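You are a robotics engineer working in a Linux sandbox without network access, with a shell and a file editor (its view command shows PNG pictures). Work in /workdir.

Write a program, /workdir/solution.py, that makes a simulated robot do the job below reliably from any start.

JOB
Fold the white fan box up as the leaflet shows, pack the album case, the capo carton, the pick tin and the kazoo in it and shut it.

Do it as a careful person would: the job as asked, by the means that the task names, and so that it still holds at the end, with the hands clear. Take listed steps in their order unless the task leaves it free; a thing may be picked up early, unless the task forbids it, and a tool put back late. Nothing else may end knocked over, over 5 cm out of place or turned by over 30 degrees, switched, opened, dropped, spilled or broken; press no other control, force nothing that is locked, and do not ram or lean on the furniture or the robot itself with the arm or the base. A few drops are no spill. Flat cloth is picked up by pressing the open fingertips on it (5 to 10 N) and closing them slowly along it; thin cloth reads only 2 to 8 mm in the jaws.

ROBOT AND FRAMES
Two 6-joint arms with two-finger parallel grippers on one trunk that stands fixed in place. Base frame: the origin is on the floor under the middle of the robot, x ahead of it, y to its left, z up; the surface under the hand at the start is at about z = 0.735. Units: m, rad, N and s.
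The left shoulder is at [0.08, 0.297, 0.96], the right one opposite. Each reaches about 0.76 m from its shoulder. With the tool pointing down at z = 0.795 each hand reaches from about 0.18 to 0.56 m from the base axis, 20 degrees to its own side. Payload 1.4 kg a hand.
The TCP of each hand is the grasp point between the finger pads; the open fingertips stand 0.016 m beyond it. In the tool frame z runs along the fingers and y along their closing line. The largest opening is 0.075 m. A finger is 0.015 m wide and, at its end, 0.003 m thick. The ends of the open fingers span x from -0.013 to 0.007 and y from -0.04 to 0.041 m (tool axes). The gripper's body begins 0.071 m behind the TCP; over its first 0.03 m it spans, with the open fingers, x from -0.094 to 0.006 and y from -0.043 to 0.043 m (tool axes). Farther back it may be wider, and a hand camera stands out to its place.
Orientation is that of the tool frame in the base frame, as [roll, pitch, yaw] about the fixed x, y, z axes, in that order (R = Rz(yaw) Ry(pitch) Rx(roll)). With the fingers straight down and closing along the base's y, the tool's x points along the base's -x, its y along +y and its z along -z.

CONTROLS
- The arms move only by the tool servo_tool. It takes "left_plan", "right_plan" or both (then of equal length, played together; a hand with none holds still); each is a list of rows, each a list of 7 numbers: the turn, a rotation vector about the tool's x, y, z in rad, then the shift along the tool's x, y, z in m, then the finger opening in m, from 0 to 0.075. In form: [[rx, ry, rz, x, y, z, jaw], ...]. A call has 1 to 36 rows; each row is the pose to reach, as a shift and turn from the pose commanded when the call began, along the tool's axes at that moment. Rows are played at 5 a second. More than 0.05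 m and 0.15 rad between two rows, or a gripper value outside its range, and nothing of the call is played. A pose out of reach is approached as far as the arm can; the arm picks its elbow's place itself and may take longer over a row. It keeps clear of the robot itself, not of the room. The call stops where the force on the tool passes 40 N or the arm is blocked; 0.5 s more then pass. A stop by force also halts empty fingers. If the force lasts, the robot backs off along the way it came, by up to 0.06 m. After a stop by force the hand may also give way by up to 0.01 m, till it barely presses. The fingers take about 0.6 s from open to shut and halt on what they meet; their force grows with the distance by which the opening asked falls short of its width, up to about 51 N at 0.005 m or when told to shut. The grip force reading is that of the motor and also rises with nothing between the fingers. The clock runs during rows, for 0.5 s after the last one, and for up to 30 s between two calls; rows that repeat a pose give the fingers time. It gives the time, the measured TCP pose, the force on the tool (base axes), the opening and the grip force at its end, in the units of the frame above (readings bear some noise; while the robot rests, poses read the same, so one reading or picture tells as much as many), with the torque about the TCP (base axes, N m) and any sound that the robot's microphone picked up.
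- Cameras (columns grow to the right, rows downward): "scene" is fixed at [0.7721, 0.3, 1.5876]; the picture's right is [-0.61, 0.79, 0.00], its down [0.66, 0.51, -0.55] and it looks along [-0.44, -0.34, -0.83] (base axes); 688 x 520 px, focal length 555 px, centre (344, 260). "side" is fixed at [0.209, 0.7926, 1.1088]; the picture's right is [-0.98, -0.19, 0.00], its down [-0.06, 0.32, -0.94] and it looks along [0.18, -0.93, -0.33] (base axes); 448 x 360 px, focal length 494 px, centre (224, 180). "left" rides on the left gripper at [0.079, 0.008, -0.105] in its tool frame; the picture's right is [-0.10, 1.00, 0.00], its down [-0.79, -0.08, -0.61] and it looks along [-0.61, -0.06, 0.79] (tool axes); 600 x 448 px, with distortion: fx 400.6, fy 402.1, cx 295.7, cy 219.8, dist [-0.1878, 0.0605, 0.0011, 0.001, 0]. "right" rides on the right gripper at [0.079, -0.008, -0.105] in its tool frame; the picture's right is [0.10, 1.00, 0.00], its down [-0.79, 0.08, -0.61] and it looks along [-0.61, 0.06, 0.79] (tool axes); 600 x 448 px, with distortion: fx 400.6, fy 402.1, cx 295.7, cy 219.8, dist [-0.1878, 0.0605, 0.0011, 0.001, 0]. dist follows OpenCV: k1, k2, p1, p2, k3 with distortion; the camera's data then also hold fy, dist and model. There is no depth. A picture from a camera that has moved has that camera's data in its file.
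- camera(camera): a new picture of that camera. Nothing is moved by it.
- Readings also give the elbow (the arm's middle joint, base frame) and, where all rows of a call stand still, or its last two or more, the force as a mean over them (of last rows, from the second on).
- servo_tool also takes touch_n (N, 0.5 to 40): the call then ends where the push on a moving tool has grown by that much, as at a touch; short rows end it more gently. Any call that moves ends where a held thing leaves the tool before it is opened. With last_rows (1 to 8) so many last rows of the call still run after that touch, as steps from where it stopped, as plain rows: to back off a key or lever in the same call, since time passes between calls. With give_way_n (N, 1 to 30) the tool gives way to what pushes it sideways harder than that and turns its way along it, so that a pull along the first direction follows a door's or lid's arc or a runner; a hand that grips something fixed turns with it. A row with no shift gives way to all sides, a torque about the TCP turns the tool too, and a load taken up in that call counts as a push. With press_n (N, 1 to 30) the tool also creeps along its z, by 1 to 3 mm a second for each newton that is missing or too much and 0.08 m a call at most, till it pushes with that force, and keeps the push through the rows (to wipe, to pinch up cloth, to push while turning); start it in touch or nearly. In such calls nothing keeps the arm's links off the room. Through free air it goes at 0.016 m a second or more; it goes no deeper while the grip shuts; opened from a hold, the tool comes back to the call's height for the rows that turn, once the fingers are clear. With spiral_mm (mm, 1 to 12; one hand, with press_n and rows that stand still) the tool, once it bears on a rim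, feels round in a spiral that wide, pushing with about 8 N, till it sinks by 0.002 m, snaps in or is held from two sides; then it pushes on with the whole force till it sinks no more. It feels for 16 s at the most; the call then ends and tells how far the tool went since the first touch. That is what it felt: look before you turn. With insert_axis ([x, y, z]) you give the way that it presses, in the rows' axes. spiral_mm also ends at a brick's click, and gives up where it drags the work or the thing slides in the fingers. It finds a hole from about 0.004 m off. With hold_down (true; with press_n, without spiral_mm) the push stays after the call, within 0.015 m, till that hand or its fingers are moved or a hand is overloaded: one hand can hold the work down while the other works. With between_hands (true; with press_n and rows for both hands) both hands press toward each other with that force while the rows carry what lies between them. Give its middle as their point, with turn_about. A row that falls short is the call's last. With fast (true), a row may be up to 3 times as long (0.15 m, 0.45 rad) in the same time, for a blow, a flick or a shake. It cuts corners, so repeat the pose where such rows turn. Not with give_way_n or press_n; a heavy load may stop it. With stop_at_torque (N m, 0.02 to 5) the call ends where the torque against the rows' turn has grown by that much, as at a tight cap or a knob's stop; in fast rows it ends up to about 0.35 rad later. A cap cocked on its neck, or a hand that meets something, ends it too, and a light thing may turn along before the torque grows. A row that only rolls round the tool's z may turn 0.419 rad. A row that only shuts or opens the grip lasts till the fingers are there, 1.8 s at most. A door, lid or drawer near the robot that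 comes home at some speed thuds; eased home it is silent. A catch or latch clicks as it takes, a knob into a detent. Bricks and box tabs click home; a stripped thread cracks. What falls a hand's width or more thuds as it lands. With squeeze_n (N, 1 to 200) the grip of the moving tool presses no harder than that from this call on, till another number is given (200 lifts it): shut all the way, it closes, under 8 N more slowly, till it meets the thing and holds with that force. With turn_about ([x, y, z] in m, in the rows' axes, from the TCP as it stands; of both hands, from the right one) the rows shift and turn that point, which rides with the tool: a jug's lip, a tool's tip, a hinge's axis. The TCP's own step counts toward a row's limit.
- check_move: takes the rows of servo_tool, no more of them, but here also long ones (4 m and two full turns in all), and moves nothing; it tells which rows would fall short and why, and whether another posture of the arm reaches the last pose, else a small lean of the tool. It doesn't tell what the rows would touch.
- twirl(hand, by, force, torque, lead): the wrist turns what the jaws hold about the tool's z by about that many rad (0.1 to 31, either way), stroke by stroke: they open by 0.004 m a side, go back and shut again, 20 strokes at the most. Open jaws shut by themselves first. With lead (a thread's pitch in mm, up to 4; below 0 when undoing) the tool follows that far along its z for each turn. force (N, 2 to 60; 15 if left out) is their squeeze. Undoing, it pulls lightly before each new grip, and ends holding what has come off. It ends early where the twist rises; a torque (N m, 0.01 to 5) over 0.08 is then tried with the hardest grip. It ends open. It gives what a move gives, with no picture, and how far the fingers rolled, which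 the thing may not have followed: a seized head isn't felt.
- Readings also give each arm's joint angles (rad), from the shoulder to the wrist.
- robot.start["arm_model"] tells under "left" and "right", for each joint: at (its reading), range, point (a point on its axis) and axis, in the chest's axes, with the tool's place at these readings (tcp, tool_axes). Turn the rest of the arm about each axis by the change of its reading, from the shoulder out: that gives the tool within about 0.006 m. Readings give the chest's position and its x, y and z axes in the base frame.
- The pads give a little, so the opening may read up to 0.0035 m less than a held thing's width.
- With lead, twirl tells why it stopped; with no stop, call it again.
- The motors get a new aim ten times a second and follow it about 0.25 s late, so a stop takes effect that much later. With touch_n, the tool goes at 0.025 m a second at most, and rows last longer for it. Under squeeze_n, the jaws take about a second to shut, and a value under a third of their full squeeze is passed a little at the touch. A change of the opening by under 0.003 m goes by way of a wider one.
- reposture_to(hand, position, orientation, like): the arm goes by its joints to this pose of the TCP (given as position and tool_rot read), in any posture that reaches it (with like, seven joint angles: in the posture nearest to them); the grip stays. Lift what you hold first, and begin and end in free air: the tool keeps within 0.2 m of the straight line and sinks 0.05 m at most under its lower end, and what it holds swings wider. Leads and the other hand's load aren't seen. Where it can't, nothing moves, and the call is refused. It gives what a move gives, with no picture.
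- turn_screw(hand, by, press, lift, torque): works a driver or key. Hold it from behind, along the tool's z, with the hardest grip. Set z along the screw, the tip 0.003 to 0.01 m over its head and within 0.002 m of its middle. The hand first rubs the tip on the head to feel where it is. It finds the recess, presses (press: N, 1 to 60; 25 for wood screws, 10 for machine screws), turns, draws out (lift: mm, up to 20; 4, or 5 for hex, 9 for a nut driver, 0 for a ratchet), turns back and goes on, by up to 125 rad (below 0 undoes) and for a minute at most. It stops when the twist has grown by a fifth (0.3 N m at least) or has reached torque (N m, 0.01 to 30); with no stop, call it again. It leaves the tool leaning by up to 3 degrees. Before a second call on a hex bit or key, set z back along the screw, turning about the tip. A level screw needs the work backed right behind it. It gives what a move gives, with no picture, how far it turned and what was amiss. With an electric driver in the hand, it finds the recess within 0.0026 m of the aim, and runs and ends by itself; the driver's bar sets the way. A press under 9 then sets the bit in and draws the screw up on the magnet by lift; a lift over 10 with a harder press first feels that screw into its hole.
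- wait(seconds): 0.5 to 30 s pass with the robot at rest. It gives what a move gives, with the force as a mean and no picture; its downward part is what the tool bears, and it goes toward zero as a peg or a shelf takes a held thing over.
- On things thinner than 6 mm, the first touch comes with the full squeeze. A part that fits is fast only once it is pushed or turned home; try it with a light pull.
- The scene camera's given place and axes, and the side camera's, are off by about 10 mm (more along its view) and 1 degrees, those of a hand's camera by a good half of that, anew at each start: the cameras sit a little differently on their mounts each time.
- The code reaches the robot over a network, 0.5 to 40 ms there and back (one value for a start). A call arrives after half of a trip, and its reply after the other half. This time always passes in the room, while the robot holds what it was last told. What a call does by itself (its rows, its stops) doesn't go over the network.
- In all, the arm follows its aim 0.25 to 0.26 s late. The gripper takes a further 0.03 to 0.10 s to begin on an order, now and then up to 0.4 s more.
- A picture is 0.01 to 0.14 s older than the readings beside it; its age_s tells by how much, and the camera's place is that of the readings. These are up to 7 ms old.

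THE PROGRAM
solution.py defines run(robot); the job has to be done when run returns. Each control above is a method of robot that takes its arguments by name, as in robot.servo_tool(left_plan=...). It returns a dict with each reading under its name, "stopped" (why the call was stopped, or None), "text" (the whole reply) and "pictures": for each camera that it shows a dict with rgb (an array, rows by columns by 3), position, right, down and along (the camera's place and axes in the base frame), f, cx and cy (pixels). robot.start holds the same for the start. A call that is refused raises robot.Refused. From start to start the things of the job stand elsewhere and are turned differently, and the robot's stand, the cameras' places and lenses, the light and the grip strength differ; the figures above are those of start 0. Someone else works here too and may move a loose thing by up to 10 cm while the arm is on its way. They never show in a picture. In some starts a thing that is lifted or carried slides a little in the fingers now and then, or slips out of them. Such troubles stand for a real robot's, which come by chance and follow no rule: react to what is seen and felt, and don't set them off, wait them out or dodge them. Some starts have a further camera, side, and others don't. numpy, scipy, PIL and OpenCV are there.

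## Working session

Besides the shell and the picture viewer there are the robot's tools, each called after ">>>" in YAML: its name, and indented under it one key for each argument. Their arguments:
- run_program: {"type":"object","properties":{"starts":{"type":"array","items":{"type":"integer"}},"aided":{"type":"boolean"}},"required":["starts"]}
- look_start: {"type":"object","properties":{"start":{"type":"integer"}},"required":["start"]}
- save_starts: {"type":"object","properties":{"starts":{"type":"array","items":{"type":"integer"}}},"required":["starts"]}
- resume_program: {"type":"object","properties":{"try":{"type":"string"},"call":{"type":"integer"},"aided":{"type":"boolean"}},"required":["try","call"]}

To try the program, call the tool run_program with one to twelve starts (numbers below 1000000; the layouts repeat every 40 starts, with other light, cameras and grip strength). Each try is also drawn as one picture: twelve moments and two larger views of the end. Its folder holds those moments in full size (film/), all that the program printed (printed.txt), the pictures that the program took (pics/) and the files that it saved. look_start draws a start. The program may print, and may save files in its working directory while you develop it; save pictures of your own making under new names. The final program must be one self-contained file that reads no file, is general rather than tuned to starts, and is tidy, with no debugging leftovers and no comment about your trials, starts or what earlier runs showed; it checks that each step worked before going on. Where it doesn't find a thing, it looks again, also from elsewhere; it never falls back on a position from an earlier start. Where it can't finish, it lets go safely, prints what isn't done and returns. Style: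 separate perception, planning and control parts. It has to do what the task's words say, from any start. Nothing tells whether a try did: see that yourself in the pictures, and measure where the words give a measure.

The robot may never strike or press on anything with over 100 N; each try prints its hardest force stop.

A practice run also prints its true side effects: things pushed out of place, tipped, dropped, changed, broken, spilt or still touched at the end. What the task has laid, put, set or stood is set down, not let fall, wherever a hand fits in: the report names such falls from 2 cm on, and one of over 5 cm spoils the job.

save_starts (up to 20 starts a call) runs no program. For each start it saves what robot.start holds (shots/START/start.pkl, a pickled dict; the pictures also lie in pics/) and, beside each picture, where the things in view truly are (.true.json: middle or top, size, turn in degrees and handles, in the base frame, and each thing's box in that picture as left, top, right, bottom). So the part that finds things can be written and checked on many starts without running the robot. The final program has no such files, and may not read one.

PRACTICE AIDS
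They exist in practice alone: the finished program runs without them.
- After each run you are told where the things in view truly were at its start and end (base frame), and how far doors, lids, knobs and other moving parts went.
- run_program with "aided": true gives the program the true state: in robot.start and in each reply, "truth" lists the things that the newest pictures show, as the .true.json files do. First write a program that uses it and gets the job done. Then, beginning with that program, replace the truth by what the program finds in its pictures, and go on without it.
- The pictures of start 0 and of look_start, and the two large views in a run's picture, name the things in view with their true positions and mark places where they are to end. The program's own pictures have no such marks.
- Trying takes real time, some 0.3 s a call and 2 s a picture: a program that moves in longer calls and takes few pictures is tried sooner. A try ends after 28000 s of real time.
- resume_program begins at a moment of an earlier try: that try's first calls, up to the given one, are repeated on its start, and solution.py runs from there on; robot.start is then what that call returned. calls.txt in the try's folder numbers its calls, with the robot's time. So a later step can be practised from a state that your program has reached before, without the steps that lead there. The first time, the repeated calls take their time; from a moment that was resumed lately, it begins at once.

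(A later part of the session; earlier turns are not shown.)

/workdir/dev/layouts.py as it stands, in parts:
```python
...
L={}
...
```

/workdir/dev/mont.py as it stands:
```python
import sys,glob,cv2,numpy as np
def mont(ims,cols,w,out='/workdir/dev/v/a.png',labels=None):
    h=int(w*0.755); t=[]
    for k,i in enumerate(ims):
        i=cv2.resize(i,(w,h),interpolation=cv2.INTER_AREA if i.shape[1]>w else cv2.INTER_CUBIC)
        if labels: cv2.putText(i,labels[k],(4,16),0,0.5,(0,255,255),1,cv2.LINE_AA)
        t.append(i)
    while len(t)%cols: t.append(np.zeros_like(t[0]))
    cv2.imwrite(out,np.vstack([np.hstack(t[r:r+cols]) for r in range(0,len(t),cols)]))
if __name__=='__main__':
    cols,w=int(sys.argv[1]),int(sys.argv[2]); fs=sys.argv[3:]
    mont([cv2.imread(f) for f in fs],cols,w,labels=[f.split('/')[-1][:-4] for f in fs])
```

```bash
cd /workdir; sed -n 151,310p dev/prim.py
```

```text
        s.g.wait(4); s.go([dict(M=s.M(170,100,lam,b),F=[0,0,0]),s.M(170,140,lam,b)])
def wallgrip(B,side,v,r,t,lean,yaw=90):
    H=frame(B,91.5*side,v,0 if side>0 else 180); a=np.radians(t)
    return at(H,[r*np.cos(a),0,1.2+r*np.sin(a)],ori(0,t-90,0)@DOWN@ori(yaw*side,lean,90*side),fp(0,.001))
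def roll(B,rho,side=-1): return B@T(np.eye(3),[-side*.0915,0,0])@T(rv(-side*Y*np.radians(rho)),[0,0,0])@T(np.eye(3),[side*.0915,0,0])
def scoop(g,c,B,G,P=4):
    a0=c.pa(0.002); k=a0+[0,-.008,-.018]; lam=35; L=110.5
    g.move(right=[roll(B,16)@inv(B)@G],left=[dict(M=c.M(212,70,lam,k),jaw=.002,F=[0,0,0])]); c.st('rolled')
    c.go([c.M(212,25,lam,k),dict(M=c.M(190,25,lam,k),F=c.F(-2,0),at=k,v=.012)]); c.st('edge')
    def arc(t):
        a=np.radians(t); p=np.interp(t,[20,55],[P,0]); return dict(M=c.M(81.5+L*np.cos(a),L*np.sin(a),lam,k),F=c.F(-p*np.cos(a)-2.1*np.sin(a),-p*np.sin(a)+2.1*np.cos(a)),at=k,n=2)
    g.move(right=[dict(M=G,F=[0,0,-10],n=6)],left=[dict(arc(18),n=6)]); c.st('down')
    c.go([arc(t) for t in(25,33,42,52,62)]); c.st('60')
def flat(B): return T(rv(Z*np.arctan2(B[1,0],B[0,0])),[B[0,3],B[1,3],.735])
def rollover(g,c,track,w=.046):
    c.B=track(); a=c.pa(w); W=[dict(M=c.M(106,92,32,c.pa(.01)),F=c.F(-2.3,.6),at=a,jaw=.01,n=3),dict(M=c.M(84,97,28,a),F=c.F(-3,0),at=a,jaw=w,n=4)]
    def arc(ps,r,lam):
        p=np.radians(ps); f=(220+ps*.8)/(r-5); return dict(M=c.M(80-r*np.sin(p),57+r*np.cos(p),lam,a),F=c.F(-f*np.cos(p),-f*np.sin(p)),at=a,n=2)
    c.go(W); c.st('90')
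    for ps in ([(15,43,25),(30,43,22),(45,43,18)],[(60,43,14),(75,43,10),(90,43,5)]):
        c.B=track(); c.go([arc(*p) for p in ps]); c.st('roll%d'%ps[-1][0])
    c.B=track(); g.move(right=[dict(F=[0,0,0],n=2),dict(jaw=.035,n=3)]); c.st('free')
    c.go([dict(M=c.M(39,40,0,a),F=c.F(1,-9),at=a,n=4)]); c.st('d40')
    c.go([dict(M=c.M(40,25,0,a),F=c.F(2,-9),at=a,n=3),dict(M=c.M(40,10,0,a),F=c.F(0,-6),at=a,n=3)]); c.st('d10')
    z=c.pa(.0095)
    c.go([dict(M=c.M(73,12,0,z),F=[0,0,-4],at=z,jaw=0,n=12)],squeeze_n=20); c.st('shut')
    c.go([dict(F=[0,0,-10],at=z,n=4)],squeeze_n=50); c.st('press')
    c.go([dict(F=[0,0,0],n=2),dict(jaw=.03,n=3),c.M(73,80,0,z)],squeeze_n=200); c.st('off')
def jawover(f,xa=-42,tl=27,wend=.008,N=12,hold=6):
    g=f.g; w=.075
    settle(g,f.h,f.M(xa,60,0,f.pa(w)),jaw=w,F=[0,0,0],tol=3)
    f.go([dict(M=f.M(xa,10,0,f.pa(w)),v=.02),dict(M=f.M(xa,2,0,f.pa(w)),F=[0,0,-N],at=f.pa(w)),dict(M=f.M(xa,2,3,f.pa(.05)),jaw=.05,n=5,slow=True),f.M(xa,2,tl,f.pa(.05))],squeeze_n=20); f.st('tilt')
    for w1 in(.03,wend):
        f.go([dict(M=f.M(xa,2,tl,f.pa(w1)),F=[0,0,-N],at=f.pa(w1),jaw=w1,n=6,slow=True)],squeeze_n=20); f.st('over')
    g.wait(hold); f.st('held')
    f.go([dict(M=f.M(xa,4,tl,f.pa(w)),jaw=w,F=[0,0,0],n=6,slow=True),f.M(xa,6,5,f.pa(w)),f.M(xa,70,0,f.pa(w))],squeeze_n=200)
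def tilt(g,B,RL,RR,u=-40,top=86,P=6):
    c=fp(0,.003); A=lambda z:at(B,[-5,-112,z],RR,c); Rb=B[:3,:3]; k=fp(-.004,.001)
    def arc(t,dr=0,P=P):
        a=np.radians(t); r=np.array([0,np.cos(a),np.sin(a)]); n=np.array([0,-np.sin(a),np.cos(a)])
        p=np.array([u,-81.5,1.5])+(164.5+dr)*r+30*n; rad=unit(164.5*r+30*n); tan=np.cross(X,rad)
        return dict(M=at(B,p,RL,k),F=Rb@(-P*rad+(1.45*min(1,t/10))*tan),at=k)
    g.move(right=[dict(M=A(70),jaw=.002,F=[0,0,0])],left=[dict(M=up(arc(0,22)['M'],55),jaw=.002,F=[0,0,0])])
    g.move(right=[dict(M=A(10),v=.02),dict(M=A(2),F=[0,0,-13],at=c)],left=[dict(M=arc(0,22)['M'],v=.02)])
    g.move(left=[dict(arc(0,3,0),n=2),dict(arc(0),n=4)]); print('  touch',g.tip('left',B,k),g.tip('right',B,c),g.angles())
    for ts in((5,10,16,23,30),(38,46,54,62),(70,78,top)):
        g.move(left=[dict(arc(t),n=2) for t in ts]); print('  tilt',ts[-1],g.tip('left',B,k),g.tip('right',B,c),g.angles())
    g.wait(6)
    g.move(left=[dict(arc(t,0,3),n=2) for t in(78,70,62,54,47)]); print('  back',g.angles())
    g.move(left=[dict(arc(47,5,0),F=[0,0,0],n=2),arc(47,40,0)['M']])
    g.move(right=[dict(F=[0,0,0]),at(B,[-5,-190,70],RR,c)])
def setdown(g,B,t0,RL,u=-30):
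    k=fp(0,.003)
    def arc(t,h):
        a=np.radians(t); return at(B,np.array([u,-81.5,1.5])+160*np.array([0,np.cos(a),np.sin(a)])+h*np.array([0,-np.sin(a),np.cos(a)]),RL,k)
    settle(g,'left',arc(t0,85),jaw=.002,tol=3)
    g.move(left=[dict(M=arc(t0,55),v=.01)]+[dict(M=arc(t,55),n=2) for t in np.linspace(t0,0,8)[1:]]); print(g.angles())
    g.move(left=[arc(0,110)])
def jawover(f,xa=-45,r=27,top=158,N=20,hold=6):
    g=f.g; w=.075
    settle(g,f.h,f.M(xa,60,0,f.pa(w)),jaw=w,F=[0,0,0],tol=3)
    w1=(2-xa)/1000
    f.go([dict(M=f.M(xa,10,0,f.pa(w)),v=.02),dict(M=f.M(xa,2,0,f.pa(w)),F=[0,0,-N],at=f.pa(w))],squeeze_n=9)
    f.go([dict(M=f.M(xa,2,2,f.pa(w1)),F=[0,0,-N],at=f.pa(w1),jaw=.025,n=7)],squeeze_n=9)
    for k in range(4):
        if f.gf()>6: break
        f.go([dict(n=3)],squeeze_n=9)
    f.st('top')
    if type(g.robot).__name__!='Dry':
        xb=g.tip(f.h,f.H,f.pb(f.w()))[0]; f.H=f.H@T(np.eye(3),[(xb-1.5)/1000,0,0]); xa=1.5-f.w()*1000; g.jaw[f.h]=f.w()
    W=[]
    for t in(90,105,120,135,148,top):
        a=np.radians(t); e=np.array([r*np.cos(a)+1.5*np.sin(a)-xa,r*np.sin(a)]); w1=np.hypot(*e)/1000; tl=np.degrees(np.arctan2(e[1],e[0])); n=230/r*np.array([-np.sin(a),np.cos(a)])*min(1,(t-60)/50)
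        W.append(dict(M=f.M(xa,2,tl,f.pa(w1)),F=[f.F(-n[0],-N-n[1]),f.F(*n)],at=[f.pa(w1),f.pb(w1)],jaw=w1,n=6 if t==90 else 3,slow=True))
    f.go(W[:3],squeeze_n=200); f.st('top'); f.go(W[3:])
    g.wait(hold); f.st('held')
    f.go([dict(M=f.M(xa,4,25,f.pa(w)),jaw=w,F=[0,0,0],n=6,slow=True),f.M(xa,6,5,f.pa(w)),f.M(xa,70,0,f.pa(w))])

def shut(g,B,b0,ur=5,ul=0,rr=58):
    Rb=B[:3,:3]; k=fp(.004,.001); kl=fp(-.004,.001); RR=lambda l:ori(0,l,90)@rv(Y*np.radians(-20)); RL=lambda l:ori(0,l,-90)@rv(Y*np.radians(-18))
    A=lambda:' '.join(f'{n[:6]}={g.ang(n):.0f}' for n in('back wall','lid','lid flap','left lid wing','right lid wing'))+' '+g.angles().split('|')[0]
    def corner(b,d=30):
        a=np.radians(b); return at(B,[ur,-81.5-206*np.cos(a)+d*.48,1.5+206*np.sin(a)-d*.87],RR(45),k)
    def face(al,r,b=90,l=45,F=0,Fv=0):
        a=np.radians(b); H=np.array([ur,-81.5-53.7*np.cos(a),1.5+53.7*np.sin(a)]); c=np.radians(b+al); d=np.array([0,-np.cos(c),np.sin(c)]); n=np.array([0,np.sin(c),np.cos(c)])
        return dict(M=at(B,H+r*d-1.5*n,RR(l),k),F=Rb@(F*n+Fv*Y),at=k)
    M0=corner(b0); M1=T(M0[:3,:3],M0[:3,3]-Rb@[0,.035,0]); H=lambda z:at(B,[ul,25+max(0,z-10)*.5,z],RL(33),fp(0,.003))
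    g.move(right=[dict(M=up(M1,40),jaw=.002,F=[0,0,0])],left=[dict(M=H(90),jaw=.002,F=[0,0,0])])
    g.move(right=[dict(M=M1,v=.02)],left=[dict(M=H(10),v=.02),dict(M=H(2),F=[0,0,-10],at=fp(0,.003))]); print('ready',A())
    g.move(right=[dict(M=corner(b),v=.015) for b in np.arange(b0,62,7)]); print('up',A())
    g.move(right=[dict(face(0,120,b,F=1),v=.015) for b in(70,80,90)]); print('90',A())
    g.move(right=[dict(face(al,r,F=220/r),v=.012) for al,r in((5,110),(12,95),(20,80),(27,68),(33,rr))]); print('33',A())
    g.move(left=[dict(F=[0,0,0]),H(70),at(B,[ul,125,80],RL(20),kl)]); print('free',A())
    for al in(45,55,65):
        g.move(right=[dict(face(al,rr,l=40,F=220/rr),n=4)]); print(al,A(),g.tip('right',B,k))
    g.mark('half')
    L=lambda v,z,l=16:at(B,[ul,v,z],RL(l),kl)
    g.move(left=[L(112,72,12)])
    for v,z in((90,66),(78,62),(67,61)):
        g.move(left=[dict(M=L(v,z),F=Rb@[0,-(100-v)*.09,0],at=kl,n=4)]); print('tuck',v,A(),g.tip('left',B,kl))
    for al in(71,77):
        g.move(right=[dict(face(al,rr,l=40,F=220/rr+1.5),n=4)]); print(al,A(),g.tip('right',B,k),g.tip('left',B,kl))
    g.move(left=[dict(M=L(85,66),F=[0,0,0],n=3),L(110,100)]); print('clear',A())
    g.move(right=[dict(face(90,rr,l=35,F=12),n=8)]); print('shut',A(),g.tip('right',B,k))
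    g.wait(8); g.move(right=[dict(F=[0,0,0]),up(g.des['right'],80)]); print('off',A())
    for i in range(2): g.wait(15); print('later',A())
def shut(g,B,b0,ur=5,ul=0,rr=62):
    Rb=B[:3,:3]; k=fp(.004,.001); kl=fp(-.004,.001); RR=lambda l:ori(0,l,90)@rv(Y*np.radians(-20)); RL=lambda l:ori(0,l,-90)@rv(Y*np.radians(-18))
    A=lambda:' '.join(f'{n}={g.ang(m):.0f}' for n,m in(('BW','back wall'),('L','lid'),('F','lid flap'),('LW','left lid wing'),('RW','right lid wing')))+' '+g.angles().split('|')[0]
    def corner(b,d=30):
        a=np.radians(b); return at(B,[ur,-81.5-206*np.cos(a)+d*.48,1.5+206*np.sin(a)-d*.87],RR(45),k)
    def face(al,r,b=90,l=45,F=None,drag=.6):
        a=np.radians(b); H=np.array([ur,-81.5-53.7*np.cos(a),1.5+53.7*np.sin(a)]); c=np.radians(b+al); d=np.array([0,-np.cos(c),np.sin(c)]); n=np.array([0,np.sin(c),np.cos(c)])
        F=220/r if F is None else F
        return dict(M=at(B,H+r*d-1.5*n,RR(l),k),F=Rb@(F*(n-min(drag,1/np.tan(np.radians(max(al,1))))*d)),at=k)
    M0=corner(b0); M1=T(M0[:3,:3],M0[:3,3]-Rb@[0,.035,0]); kt=fp(.004,.003); H=lambda z,v=79:at(B,[ul,v,z],RL(45),kt)
    g.move(right=[dict(M=up(M1,40),jaw=.002,F=[0,0,0])],left=[dict(M=H(100),jaw=.002,F=[0,0,0])])
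    g.move(right=[dict(M=M1,v=.02)],left=[dict(M=H(64),v=.015),dict(M=H(56),F=[0,0,-12],at=kt)]); print('ready',A(),g.tip('left',B,kt))
    g.move(right=[dict(M=corner(b),v=.015) for b in np.arange(b0,62,7)]+[dict(face(0,120,b,F=1),v=.015) for b in(70,80,90)],left=[dict(F=Rb@[0,-3,-12],at=kt,n=10)]); print('90',A())
    g.move(right=[dict(face(al,r),v=.012) for al,r in((5,112),(12,102),(20,92),(27,84),(35,76))]); print('35',A())
    for al,r in((45,68),(55,rr),(64,rr)):
        g.move(right=[dict(face(al,r,l=40),n=4)]); print(al,A(),g.tip('right',B,k))
    L=lambda v,z,l=16:at(B,[ul,v,z],RL(l),kl)
    g.move(left=[dict(F=[0,0,0],n=3),H(64,90),H(68,112),L(112,72,12)]); print('free',A()); g.mark('half')
    for v,z in((90,66),(78,62),(67,61)):
        g.move(left=[dict(M=L(v,z),F=Rb@[0,-(100-v)*.09,0],at=kl,n=4)],right=[dict(F=Rb@[0,(100-v)*.07,-4],at=k,n=4)]); print('tuck',v,A(),g.tip('left',B,kl))
    for al in(71,77):
        g.move(right=[dict(face(al,rr,l=40),F=Rb@[0,2,-6],n=4)]); print(al,A(),g.tip('right',B,k),g.tip('left',B,kl))
    g.move(left=[dict(M=L(85,66),F=[0,0,0],n=3),L(110,100)],right=[dict(F=[0,0,-6],at=k,n=3)]); print('clear',A())
    g.move(right=[dict(face(90,rr,l=35,F=12),n=8)]); print('shut',A(),g.tip('right',B,k))
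    g.wait(8); g.move(right=[dict(F=[0,0,0]),up(g.des['right'],80)]); print('off',A())
    for i in range(2): g.wait(15); print('later',A())
def shut(g,B,b0,ur=5,ul=0,rr=70):
    Rb=B[:3,:3]; k=fp(.004,.001); kl=fp(-.004,.001); RR=lambda l:ori(0,l,90)@rv(Y*np.radians(-20)); RL=lambda l:ori(0,l,-90)@rv(Y*np.radians(-18))
    A=lambda:' '.join(f'{n}={g.ang(m):.0f}' for n,m in(('BW','back wall'),('L','lid'),('F','lid flap'),('LW','left lid wing'),('RW','right lid wing')))+' '+g.angles().split('|')[0]
    def corner(b,d=30):
        a=np.radians(b); return at(B,[ur,-81.5-206*np.cos(a)+d*.48,1.5+206*np.sin(a)-d*.87],RR(45),k)
    def face(al,r,b=90,l=45,F=None,drag=.6):
        a=np.radians(b); H=np.array([ur,-81.5-53.7*np.cos(a),1.5+53.7*np.sin(a)]); c=np.radians(b+al); d=np.array([0,-np.cos(c),np.sin(c)]); n=np.array([0,np.sin(c),np.cos(c)])
        F=220/r if F is None else F
        return dict(M=at(B,H+r*d-1.5*n,RR(l),k),F=Rb@(F*(n-min(drag,1/np.tan(np.radians(max(al,1))))*d)),at=k)
    M0=corner(b0); M1=T(M0[:3,:3],M0[:3,3]-Rb@[0,.035,0]); kt=fp(.004,.003); H=lambda z,v=79:at(B,[ul,v,z],RL(45),kt)
    g.move(right=[dict(M=up(M1,40),jaw=.002,F=[0,0,0])],left=[dict(M=H(100),jaw=.002,F=[0,0,0])])
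    g.move(right=[dict(M=M1,v=.02)],left=[dict(M=H(64),v=.015),dict(M=H(56),F=[0,0,-12],at=kt)]); print('ready',A(),g.tip('left',B,kt))
    g.move(right=[dict(M=corner(b),v=.015) for b in np.arange(b0,62,7)]+[dict(face(0,120,b,F=1),v=.015) for b in(70,80,90)],left=[dict(F=Rb@[0,-3,-12],at=kt,n=10)]); print('90',A())
    g.move(right=[dict(face(al,r),v=.012) for al,r in((5,112),(12,102),(20,92),(27,84),(35,76))]); print('35',A())
    g.move(right=[dict(face(45,rr,l=40),n=4)]); print(45,A(),g.tip('right',B,k))
    L=lambda v,z,l=16:at(B,[ul,v,z],RL(l),kl)
    g.move(left=[dict(F=[0,0,0],n=3),H(70,95),L(108,88)]); print('free',A())
    g.move(right=[dict(face(55,rr,l=40),n=4)]); print(55,A(),g.tip('right',B,k)); g.mark('half')
    for v,z,f in((84,88,2),(76,88,6),(67,88,7)):
        g.move(left=[dict(M=L(v,z),F=Rb@[0,-f,-f*.2],at=kl,n=4)],right=[dict(F=Rb@[0,f*.8,-3.5-f*.3],at=k,n=4)]); print('tuck',v,A(),g.tip('left',B,kl),g.tip('right',B,k))
    for al,z,n in((61,80,7),(67,70,8),(73,66,10),(79,66,12)):
        g.move(right=[dict(face(al,rr,l=40),F=Rb@[0,5.5,-n],n=4)],left=[dict(M=L(66,z),F=Rb@[0,-7,0],at=kl,n=4)]); print(al,A(),g.tip('left',B,kl),g.tip('right',B,k))
    g.move(left=[dict(M=L(80,68),F=[0,0,0],n=4),L(125,90),L(190,130)],right=[dict(F=[0,0,-6],at=k,n=4)]); print('clear',A()); g.mark('tucked')
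    g.move(right=[dict(face(90,rr,l=35,F=14),n=8)]); print('shut',A(),g.tip('right',B,k))
    g.wait(3); g.move(right=[dict(F=[0,0,0]),up(g.des['right'],120)]); print('off',A())
    for i in range(2): g.wait(15); print('later',A())
```

```bash
cd /workdir; for n in 032 034 037 038 042 046 047 049 050 055 058; do echo "=== $n"; cat runs/${n}_start0/solution.py | grep -v '^import\|^sys\|^from'; done; cat dev/layouts.py dev/t_cal.py
```

```text
=== 032
def run(robot):
    g=Rig2(robot,'/workdir/runs/029_start0/placed.pkl'); B=g.mem['B']
    np.set_printoptions(precision=1)
    try:
        fold(g,'right',(91.5,-20,0),53.5,90,'left side')
        g.mem['B']=B=g.box(); g.mark('far')
        fold(g,'right',(-91.5,-20,180),53.5,-90,'right side',-20)
        g.mem['B']=g.box(); g.mark('near')
    finally: g.save()
=== 034
@guarded
def run(robot,G):
    g=Rig2(robot,'/workdir/runs/032_start0/far.pkl'); G.append(g); B=g.mem['B']
    carry(g,"right",B,place(.395,-.12,-8),t=88)
    g.move(right=[at(g.box(),[0,-20,110],ori(90))])
    fold(g,'right',(-91.5,-20,180),53.5,-90,'right side',-20)
    g.mem['B']=g.box(); g.mark('near')
=== 037
@guarded
def run(robot,G):
    g=Rig2(robot,'/workdir/runs/036_start0/ears.pkl'); G.append(g); B=g.mem['B']
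    ear(g,B,-1,-1,lean2(85,12,25))
    g.move(right=[at(B,[-30,-100,130],ori(30))])
    unhold(g,'left'); g.cam('scene'); B=g.mem['B']=g.box(); print(g.angles())
    hold(g,B,(0,-40),lean2(0,5,25),18); g.mark('held')
    c=Chain(g,B,-15); print(c.R(0)[:,2]); c.lift()
    g.cam('scene'); print(g.angles()); g.mem['B']=g.box(); g.mark('lifted')
=== 038
@guarded
def run(robot,G):
    g=Rig2(robot,'/workdir/runs/037_start0/lifted.pkl'); G.append(g); B=g.mem['B']
    unhold(g,'right'); W=lambda r,t:wallgrip(B,-1,-40,r,t,33)
    g.move(right=[dict(M=W(100,80),jaw=.045),W(16,80),dict(M=W(16,84),jaw=0,n=6)],squeeze_n=200); print(g.r['right_width'],g.angles())
    g.cam('scene'); B=g.mem['B']=g.box(); g.mark('held')
    c=Chain(g,B,-18,10); scoop(g,c,B,g.des['right']); g.cam('scene'); g.mark('scooped')
    rollover(g,c)
    g.cam('scene','left'); print(g.angles()); g.mem['B']=g.box(); g.mark('rolled')
=== 042
@guarded
def run(robot,G):
    g=Rig2(robot,'/workdir/runs/038_start0/scooped.pkl'); G.append(g); g.cam('scene'); B=g.box()
    c=Chain(g,B,-18,10); print(g.angles())
    H=B@T(np.eye(3),[-.0915,0,.0012]); E=g.true('right')
    g.move(right=[dict(M=H@T(rv(Y*np.radians(5)),[0,0,0])@inv(H)@E,F=[0,0,-10],n=3)]); K=inv(g.true('right'))@B; track=lambda:flat(g.true('right')@K); c.st('up')
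    w=.046; a=c.pa(w); z=c.pa(.0095)
    c.go([dict(M=c.M(106,85,32,c.pa(.01)),F=c.F(-2.3,.6),at=a,jaw=.01,n=3),dict(M=c.M(84,84,32,a),F=c.F(-3,0),at=a,jaw=.03,n=4)]); c.st('90')
    def arc(ps,r,lam,f,dr,j):
        p=np.radians(ps); return dict(M=c.M(80-r*np.sin(p),57+r*np.cos(p),lam,c.pa(j)),F=c.F(-f*np.cos(p)-dr*np.sin(p),-f*np.sin(p)+dr*np.cos(p)),at=c.pa(j),n=2,jaw=j)
    for ps in ([(15,27,30,8,0,.03),(30,27,28,9,0,.03),(45,27,25,10,1,.03)],[(60,27,22,11,2,.03),(75,27,18,12,3,.03)],[(90,27,14,13,3,.03)]):
        c.B=track(); c.go([arc(*p) for p in ps]); c.st('roll%d'%ps[-1][0])
    g.wait(3); c.st('w'); g.mark('level')
    c.go([dict(M=c.M(41,52,3,a),F=c.F(-3,-11),at=a,jaw=w,n=4),dict(M=c.M(41,30,0,a),F=c.F(1,-12),at=a,n=4),dict(M=c.M(41,8,0,a),F=c.F(1,-14),at=a,n=4)]); c.st('down')
    c.go([dict(M=c.M(73,8,0,z),F=[0,0,-10],at=z,jaw=0,n=14)],squeeze_n=30); c.st('shut')
    c.go([dict(F=[0,0,-10],at=z,n=6)],squeeze_n=200); c.st('full')
    for k in range(2): g.wait(4); c.st('w')
    g.mark('pinched')
    for k in range(2):
        c.go([dict(jaw=.016,n=3,F=[0,0,-3],at=z),dict(jaw=0,n=4,F=[0,0,-12],at=z)]); c.st('pump')
    g.cam('scene','left'); print(g.angles())
=== 046
@guarded
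def run(robot,G):
    g=Rig2(robot,'/workdir/runs/044_start0/locked.pkl'); G.append(g); B=g.mem['B']; Rb=B[:3,:3]
    def A():
        a=[g.ang(k) for k in('front wall','wall top','inner wall','left side','right side')]; c=np.radians(np.cumsum(a[:3]))
        return ' '.join(map(str,a))+' tab v %.1f z %.1f'%(81.5+np.cos(c)@[53,7,53.5],1.5+np.sin(c)@[53,7,53.5])+' w %.1f gf %.0f fz %.0f'%(g.r['left_width']*1000,g.r['left_grip_force'],g.f('left')[2])
    c=Chain(g,B,-18,0); z=c.pa(0)
    settle(g,'left',c.M(77.5,80,0,z),jaw=.03); c.go([dict(M=c.M(77.5,14,0,z),v=.015)]); print(A(),g.tip('left',B,z))
    g.mark('around')
    for j in(.015,.011,.010,.009,.0085,.008,.0075,.007,.0065,.006,.005,.004):
        c.go([dict(jaw=j,n=4)]); print(j,A())
    for j in(.007,.008,.009,.010,.012,.02):
        c.go([dict(jaw=j,n=4)]); print(j,A())
    g.mark('locked')
=== 047
@guarded
def run(robot,G):
    g=Rig2(robot,'/workdir/runs/046_start0/locked.pkl'); G.append(g); B=g.box(); Rb=B[:3,:3]
    def A():
        a=[g.ang(k) for k in('front wall','wall top','inner wall','left side','right side')]; c=np.radians(np.cumsum(a[:3]))
        return ' '.join(map(str,a))+' tab v %.1f z %.1f'%(81.5+np.cos(c)@[53,7,53.5],1.5+np.sin(c)@[53,7,53.5])+' w %.1f gf %.0f fz %.0f'%(g.r['left_width']*1000,g.r['left_grip_force'],g.f('left')[2])
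    c=Chain(g,B,-18,0); z=c.pa(0)
    c.go([dict(jaw=.03,n=2),c.M(77.5,85,0,z)])
    settle(g,'left',c.M(76,70,0,z),jaw=.002)
    for f in(8,16,24):
        c.go([dict(M=c.M(76,56,0,z),F=[0,0,-f],at=z,n=5)]); print('press',f,A(),g.tip('left',B,z))
    c.go([dict(F=[0,0,0],n=5),c.M(76,90,0,z)]); print(A()); g.mark('pressed')
    g.move(right=[dict(M=wallgrip(B,-1,-40,16,90,33),jaw=0,n=6)],squeeze_n=200); print(g.r['right_width'],A())
    g.move(right=[dict(M=wallgrip(B,-1,-40,16,93,33),F=[0,0,-6],n=3)]); print(A())
    c=Chain(g,B,-20,0); R=c.R(25); p=fp(0,.007); L=lambda u,z:at(B,[u,50,z],R,p)
    settle(g,'left',L(110,85)); g.move(left=[L(110,42),dict(M=L(97,42),n=3)]); print(A())
    for f in(2,4,7):
        g.move(left=[dict(F=Rb@[-f,0,0],n=4)]); g.wait(1); print(f,g.tip('left',B,p),A())
    g.move(left=[dict(M=L(108,42),F=[0,0,0]),L(108,95)]); g.wait(2); print(A())
    g.move(right=[dict(F=[0,0,0],n=2),dict(jaw=.035,n=3)]); g.wait(2)
    g.cam('scene'); print(A(),g.angles()); g.mem['B']=g.box(); g.mark('locked')
=== 049
@guarded
def run(robot,G):
    g=Rig2(robot,'/workdir/runs/047_start0/pressed.pkl'); G.append(g); B=g.box()
    RL=ori(0,45,-90)@rv(Y*np.radians(-18)); RR=lean2(0,15,33)
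    g.move(right=[up(g.des['right'],70)],left=[at(B,[-20,115,95],RL)])
    tilt(g,B,RL,RR)
    g.move(left=[T(DOWN,[.33,.17,.95])])
    g.cam('scene'); print(g.angles(),g.th()['white fan box'],g.th()['lid']); g.mark('tilted')
=== 050
@guarded
def run(robot,G):
    g=Rig2(robot,'/workdir/runs/049_start0/tilted.pkl'); G.append(g); B=g.box()
    g.move(right=[at(B,[0,-220,90],ori(0)),at(B,[-60,-226,90],ori(90))])
    fold(g,'right',(-86.8,-226,180),44.9,-90,'right lid wing',-15,top=30,hold=.5)
    jawover(Flap(g,'right',frame(g.box(),-86.8,-226,180),44.9,-90,'right lid wing'))
    g.cam('scene'); print(g.angles()); g.mem['B']=B=g.box(); g.mark('wing1')
    g.move(right=[at(B,[60,-226,80],ori(90))])
    fold(g,'right',(86.8,-226,0),44.9,90,'left lid wing',top=30,hold=.5)
    jawover(Flap(g,'right',frame(g.box(),86.8,-226,0),44.9,90,'left lid wing'))
    g.cam('scene'); print(g.angles()); g.mem['B']=B=g.box(); g.mark('wing2')
    g.move(right=[at(B,[0,-290,90],ori(0))])
    fold(g,'right',(-10,-287.8,-90),44.2,90,'lid flap',top=30,hold=2)
    g.move(right=[at(B,[-20,-330,120],ori(0))])
    g.cam('scene'); print(g.angles()); g.mem['B']=B=g.box(); g.mark('flap')
=== 055
@guarded
def run(robot,G):
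    g=Rig2(robot,'/workdir/runs/050_start0/flap.pkl'); G.append(g); B=g.box()
    g.move(right=[at(B,[-40,-226,100],ori(90))])
    jawover(Flap(g,'right',frame(g.box(),-86.8,-216,180),44.9,-90,'right lid wing'))
    g.cam('scene'); print(g.angles())
    jawover(Flap(g,'right',frame(g.box(),86.8,-216,0),44.9,90,'left lid wing'))
    g.move(right=[at(B,[0,-226,130],ori(90)),T(DOWN,[.3,-.42,.97])])
    g.cam('scene'); print(g.angles()); B=g.box(); g.mark('wings')
    setdown(g,B,g.th()['white fan box']['tilt'],ori(0,25,-90)@rv(Y*np.radians(-15)))
    g.move(left=[T(DOWN,[.33,.17,.95])]); g.wait(5)
    g.cam('scene'); print(g.angles()); g.mem['B']=g.box(); g.mark('down')
    if type(robot).__name__!='Dry' and min(g.ang('left lid wing'),g.ang('right lid wing'))<84: return
    shut(g,g.box(),g.ang('back wall') or 34); g.cam('scene')
=== 058
@guarded
def run(robot,G):
    g=Rig2(robot,'/workdir/runs/055_start0/down.pkl'); G.append(g); B=g.box()
    shut(g,B,34); g.cam('scene')
import json,glob,pickle,numpy as np
L={}
for s in range(40):
    d={}
    for f in glob.glob(f'/workdir/shots/{s}/pics/*.true.json'):
        j=json.load(open(f)); j=j if isinstance(j,list) else j.get('things',j)
        for t in j: d[t['name']]=t
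    if 'goods board' not in d:
        k=d.get('capo carton'); d['goods board']=dict(name='goods board',centre=[k['centre'][0]-.042,k['centre'][1],.739],yaw=-90,guess=1)
    L[s]=d
if __name__=='__main__':
    for s,d in L.items():
        b=d['white fan box']; g=d['goods board']; a=np.radians(g['yaw']+90); R=np.array([[np.cos(a),np.sin(a)],[-np.sin(a),np.cos(a)]])
        rel=R@(np.array(b['centre'][:2])-g['centre'][:2])
        best=np.array(g['centre'][:2])+R.T@[-0.085,-0.295]; fr=best+R.T@[0,0.08]
        print(s,'box',b['centre'][:2],(b['yaw'])%360-180,'board',g['centre'][:2],g['yaw']+90,'rel',rel.round(3),round((b['yaw']-g['yaw']-90)%360-180),'| best',best.round(2),'dL front %.2f dR %.2f'%(np.hypot(*(fr-[.06,.3])),np.hypot(*(best-[.06,-.3]))))
import sys,pickle,time; sys.path[:0]=['/workdir/src','/workdir/dev']
from e_vision import *
import e_vision as V
from mont import mont
np.set_printoptions(precision=2,suppress=True,linewidth=170)
def load(run):
    L=pickle.load(open(f'/workdir/runs/{run}/log.pkl','rb')); out=[]
    for l in L:
        if l.get('cam'): out.append(View(l['cam'],l['pic'],l['r']))
    b=[t for t in L[0]['truth'] if t['name']=='white fan box'][0]
    return out,np.array([b['centre'][0]*1000,b['centre'][1]*1000,wrap(b['yaw']+180)])
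def draw(view,edges,m,free=None):
    im=cv2.resize(view.rgb[:,:,::-1],None,fx=2,fy=2)
    if free is not None: im[cv2.resize(free,None,fx=2,fy=2)<.5,0]=140
    for p,k,w in zip(edges.pixels,m,edges.kinds): cv2.circle(im,tuple((p*2+.5).round().astype(int)),2,(0,200,0) if k>.4 else (0,0,255) if w else (255,0,255),-1)
    return im
def fit(view,b,rng):
    free=free_pixels(b,view)
    def model(x):
        e=unmasked(box_edges(view,camera_pose(x,view),box_frame(x),fold_angles(x)),view,free); return e,box_slopes(x,view,e)
    return (*fit_edges(view,b,b,model,free,rng),free)
if __name__=='__main__':
    rng=np.random.default_rng(0); ims=[]
    for run in sys.argv[1:]:
        views,tr=load(run); b=first_belief(); b.reset('box',tr,[.5,.5,.4]); out=[]
        for v in views:
            t=time.time()
            if v.camera in HANDS: b.fade(v.camera+' slack',0,SLACK)
            b,e,m,free=fit(v,b,rng); q=(m@e.weights)/max(e.weights.sum(),1e-9)
            print(v.camera,len(e),'w %.0f q %.2f t %.2f'%(e.weights.sum(),q,time.time()-t),b['box']-tr,np.degrees(b[v.camera+' slack']) if v.camera in HANDS else ''); ims.append(draw(v,e,m,free)); out.append((v,camera_pose(b,v),box_frame(b),q))
        for h in HANDS: print(h,np.degrees(b[h+' joints']),np.degrees(b[h][:3]),b[h][3:],b.spread(h)[3:])
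        pickle.dump(out,open(f'/tmp/cal_{run}.pkl','wb'))
    mont(ims[:12],4,480)
```

View /workdir/start0/pics/000_scene.png

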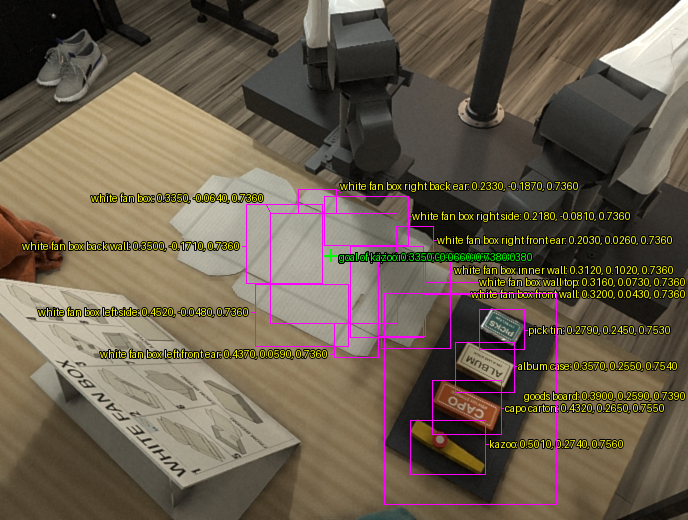

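```bash
cd /workdir/dev; python - <<'E'
from layouts import *
for s,d in L.items():
    b=d['white fan box']; g=d['goods board']; e=d.get('box leaflet')
    print(s,'box %.0f %.0f y%.0f'%(b['centre'][0]*1e3,b['centre'][1]*1e3,b['yaw']%360-180),'board %.0f %.0f y%.0f'%(g['centre'][0]*1e3,g['centre'][1]*1e3,(g['yaw']+90+180)%360-180), 'easel',e and (np.round(np.array(e['centre'])*1e3).tolist(),e.get('yaw')))
print(L[0].keys()); 
for k in ('box leaflet','kazoo','capo carton','album case','pick tin','goods board','white fan box'): print(next(L[s][k] for s in L if k in L[s]))
E
python mont.py 4 480 ../shots/{1,2,7,12,14,19,25,35}/pics/*scene.png
```

```text
0 box 335 -64 y8 board 390 259 y8 easel None
1 box 456 -89 y16 board 441 252 y7 easel None
2 box 492 -147 y33 board 540 220 y0 easel None
3 box 347 -75 y-35 board 393 220 y3 easel None
4 box 381 -185 y-42 board 390 170 y0 easel None
5 box 381 -148 y28 board 390 170 y0 easel None
6 box 452 -175 y1 board 440 120 y0 easel None
7 box 314 -117 y-7 board 339 187 y5 easel None
8 box 394 -214 y-35 board 393 95 y0 easel None
9 box 396 -139 y10 board 440 270 y0 easel None
10 box 348 -158 y-18 board 392 158 y-1 easel None
11 box 350 -82 y19 board 340 270 y0 easel None
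12 box 397 -303 y-26 board 439 87 y0 easel None
13 box 327 -197 y-24 board 390 124 y-2 easel None
14 box 475 -268 y-25 board 439 65 y0 easel None
15 box 286 -248 y2 board 341 141 y1 easel None
16 box 382 -210 y1 board 389 106 y0 easel None
17 box 530 -114 y-22 board 490 220 y0 easel None
18 box 465 -143 y-29 board 439 271 y2 easel None
19 box 471 -325 y-7 board 543 92 y-7 easel None
20 box 436 -204 y12 board 390 159 y0 easel None
21 box 341 -51 y-4 board 390 271 y-2 easel None
22 box 362 -142 y-3 board 389 199 y-4 easel None
23 box 415 -66 y1 board 443 236 y5 easel None
24 box 421 -135 y7 board 390 220 y0 easel None
25 box 370 -101 y-48 board 391 241 y-5 easel None
26 box 320 -114 y-8 board 340 220 y0 easel None
27 box 404 -273 y0 board 440 70 y0 easel None
28 box 494 -272 y-23 board 488 87 y0 easel None
29 box 489 -236 y22 board 443 242 y6 easel None
30 box 280 -201 y9 board 340 170 y0 easel None
31 box 349 -185 y-23 board 390 170 y0 easel None
32 box 333 -164 y18 board 393 151 y-6 easel None
33 box 477 -200 y-32 board 440 220 y0 easel None
34 box 543 -138 y-29 board 490 220 y0 easel None
35 box 555 -207 y-29 board 542 195 y7 easel None
36 box 423 -185 y-24 board 490 170 y0 easel None
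37 box 423 -205 y17 board 440 170 y0 easel None
38 box 382 -326 y6 board 392 76 y0 easel None
39 box 321 -197 y0 board 340 170 y0 easel None
dict_keys(['white fan box', 'album case', 'white fan box inside', 'capo carton', 'pick tin', 'kazoo', 'white fan box right side', 'white fan box front wall', 'white fan box right front ear', 'white fan box wall top', 'white fan box inner wall', 'white fan box right back ear', 'white fan box back wall', 'white fan box left side', 'white fan box left front ear', 'goods board'])Traceback (most recent call last):
  File "<stdin>", line 6, in <module>
StopIteration
```

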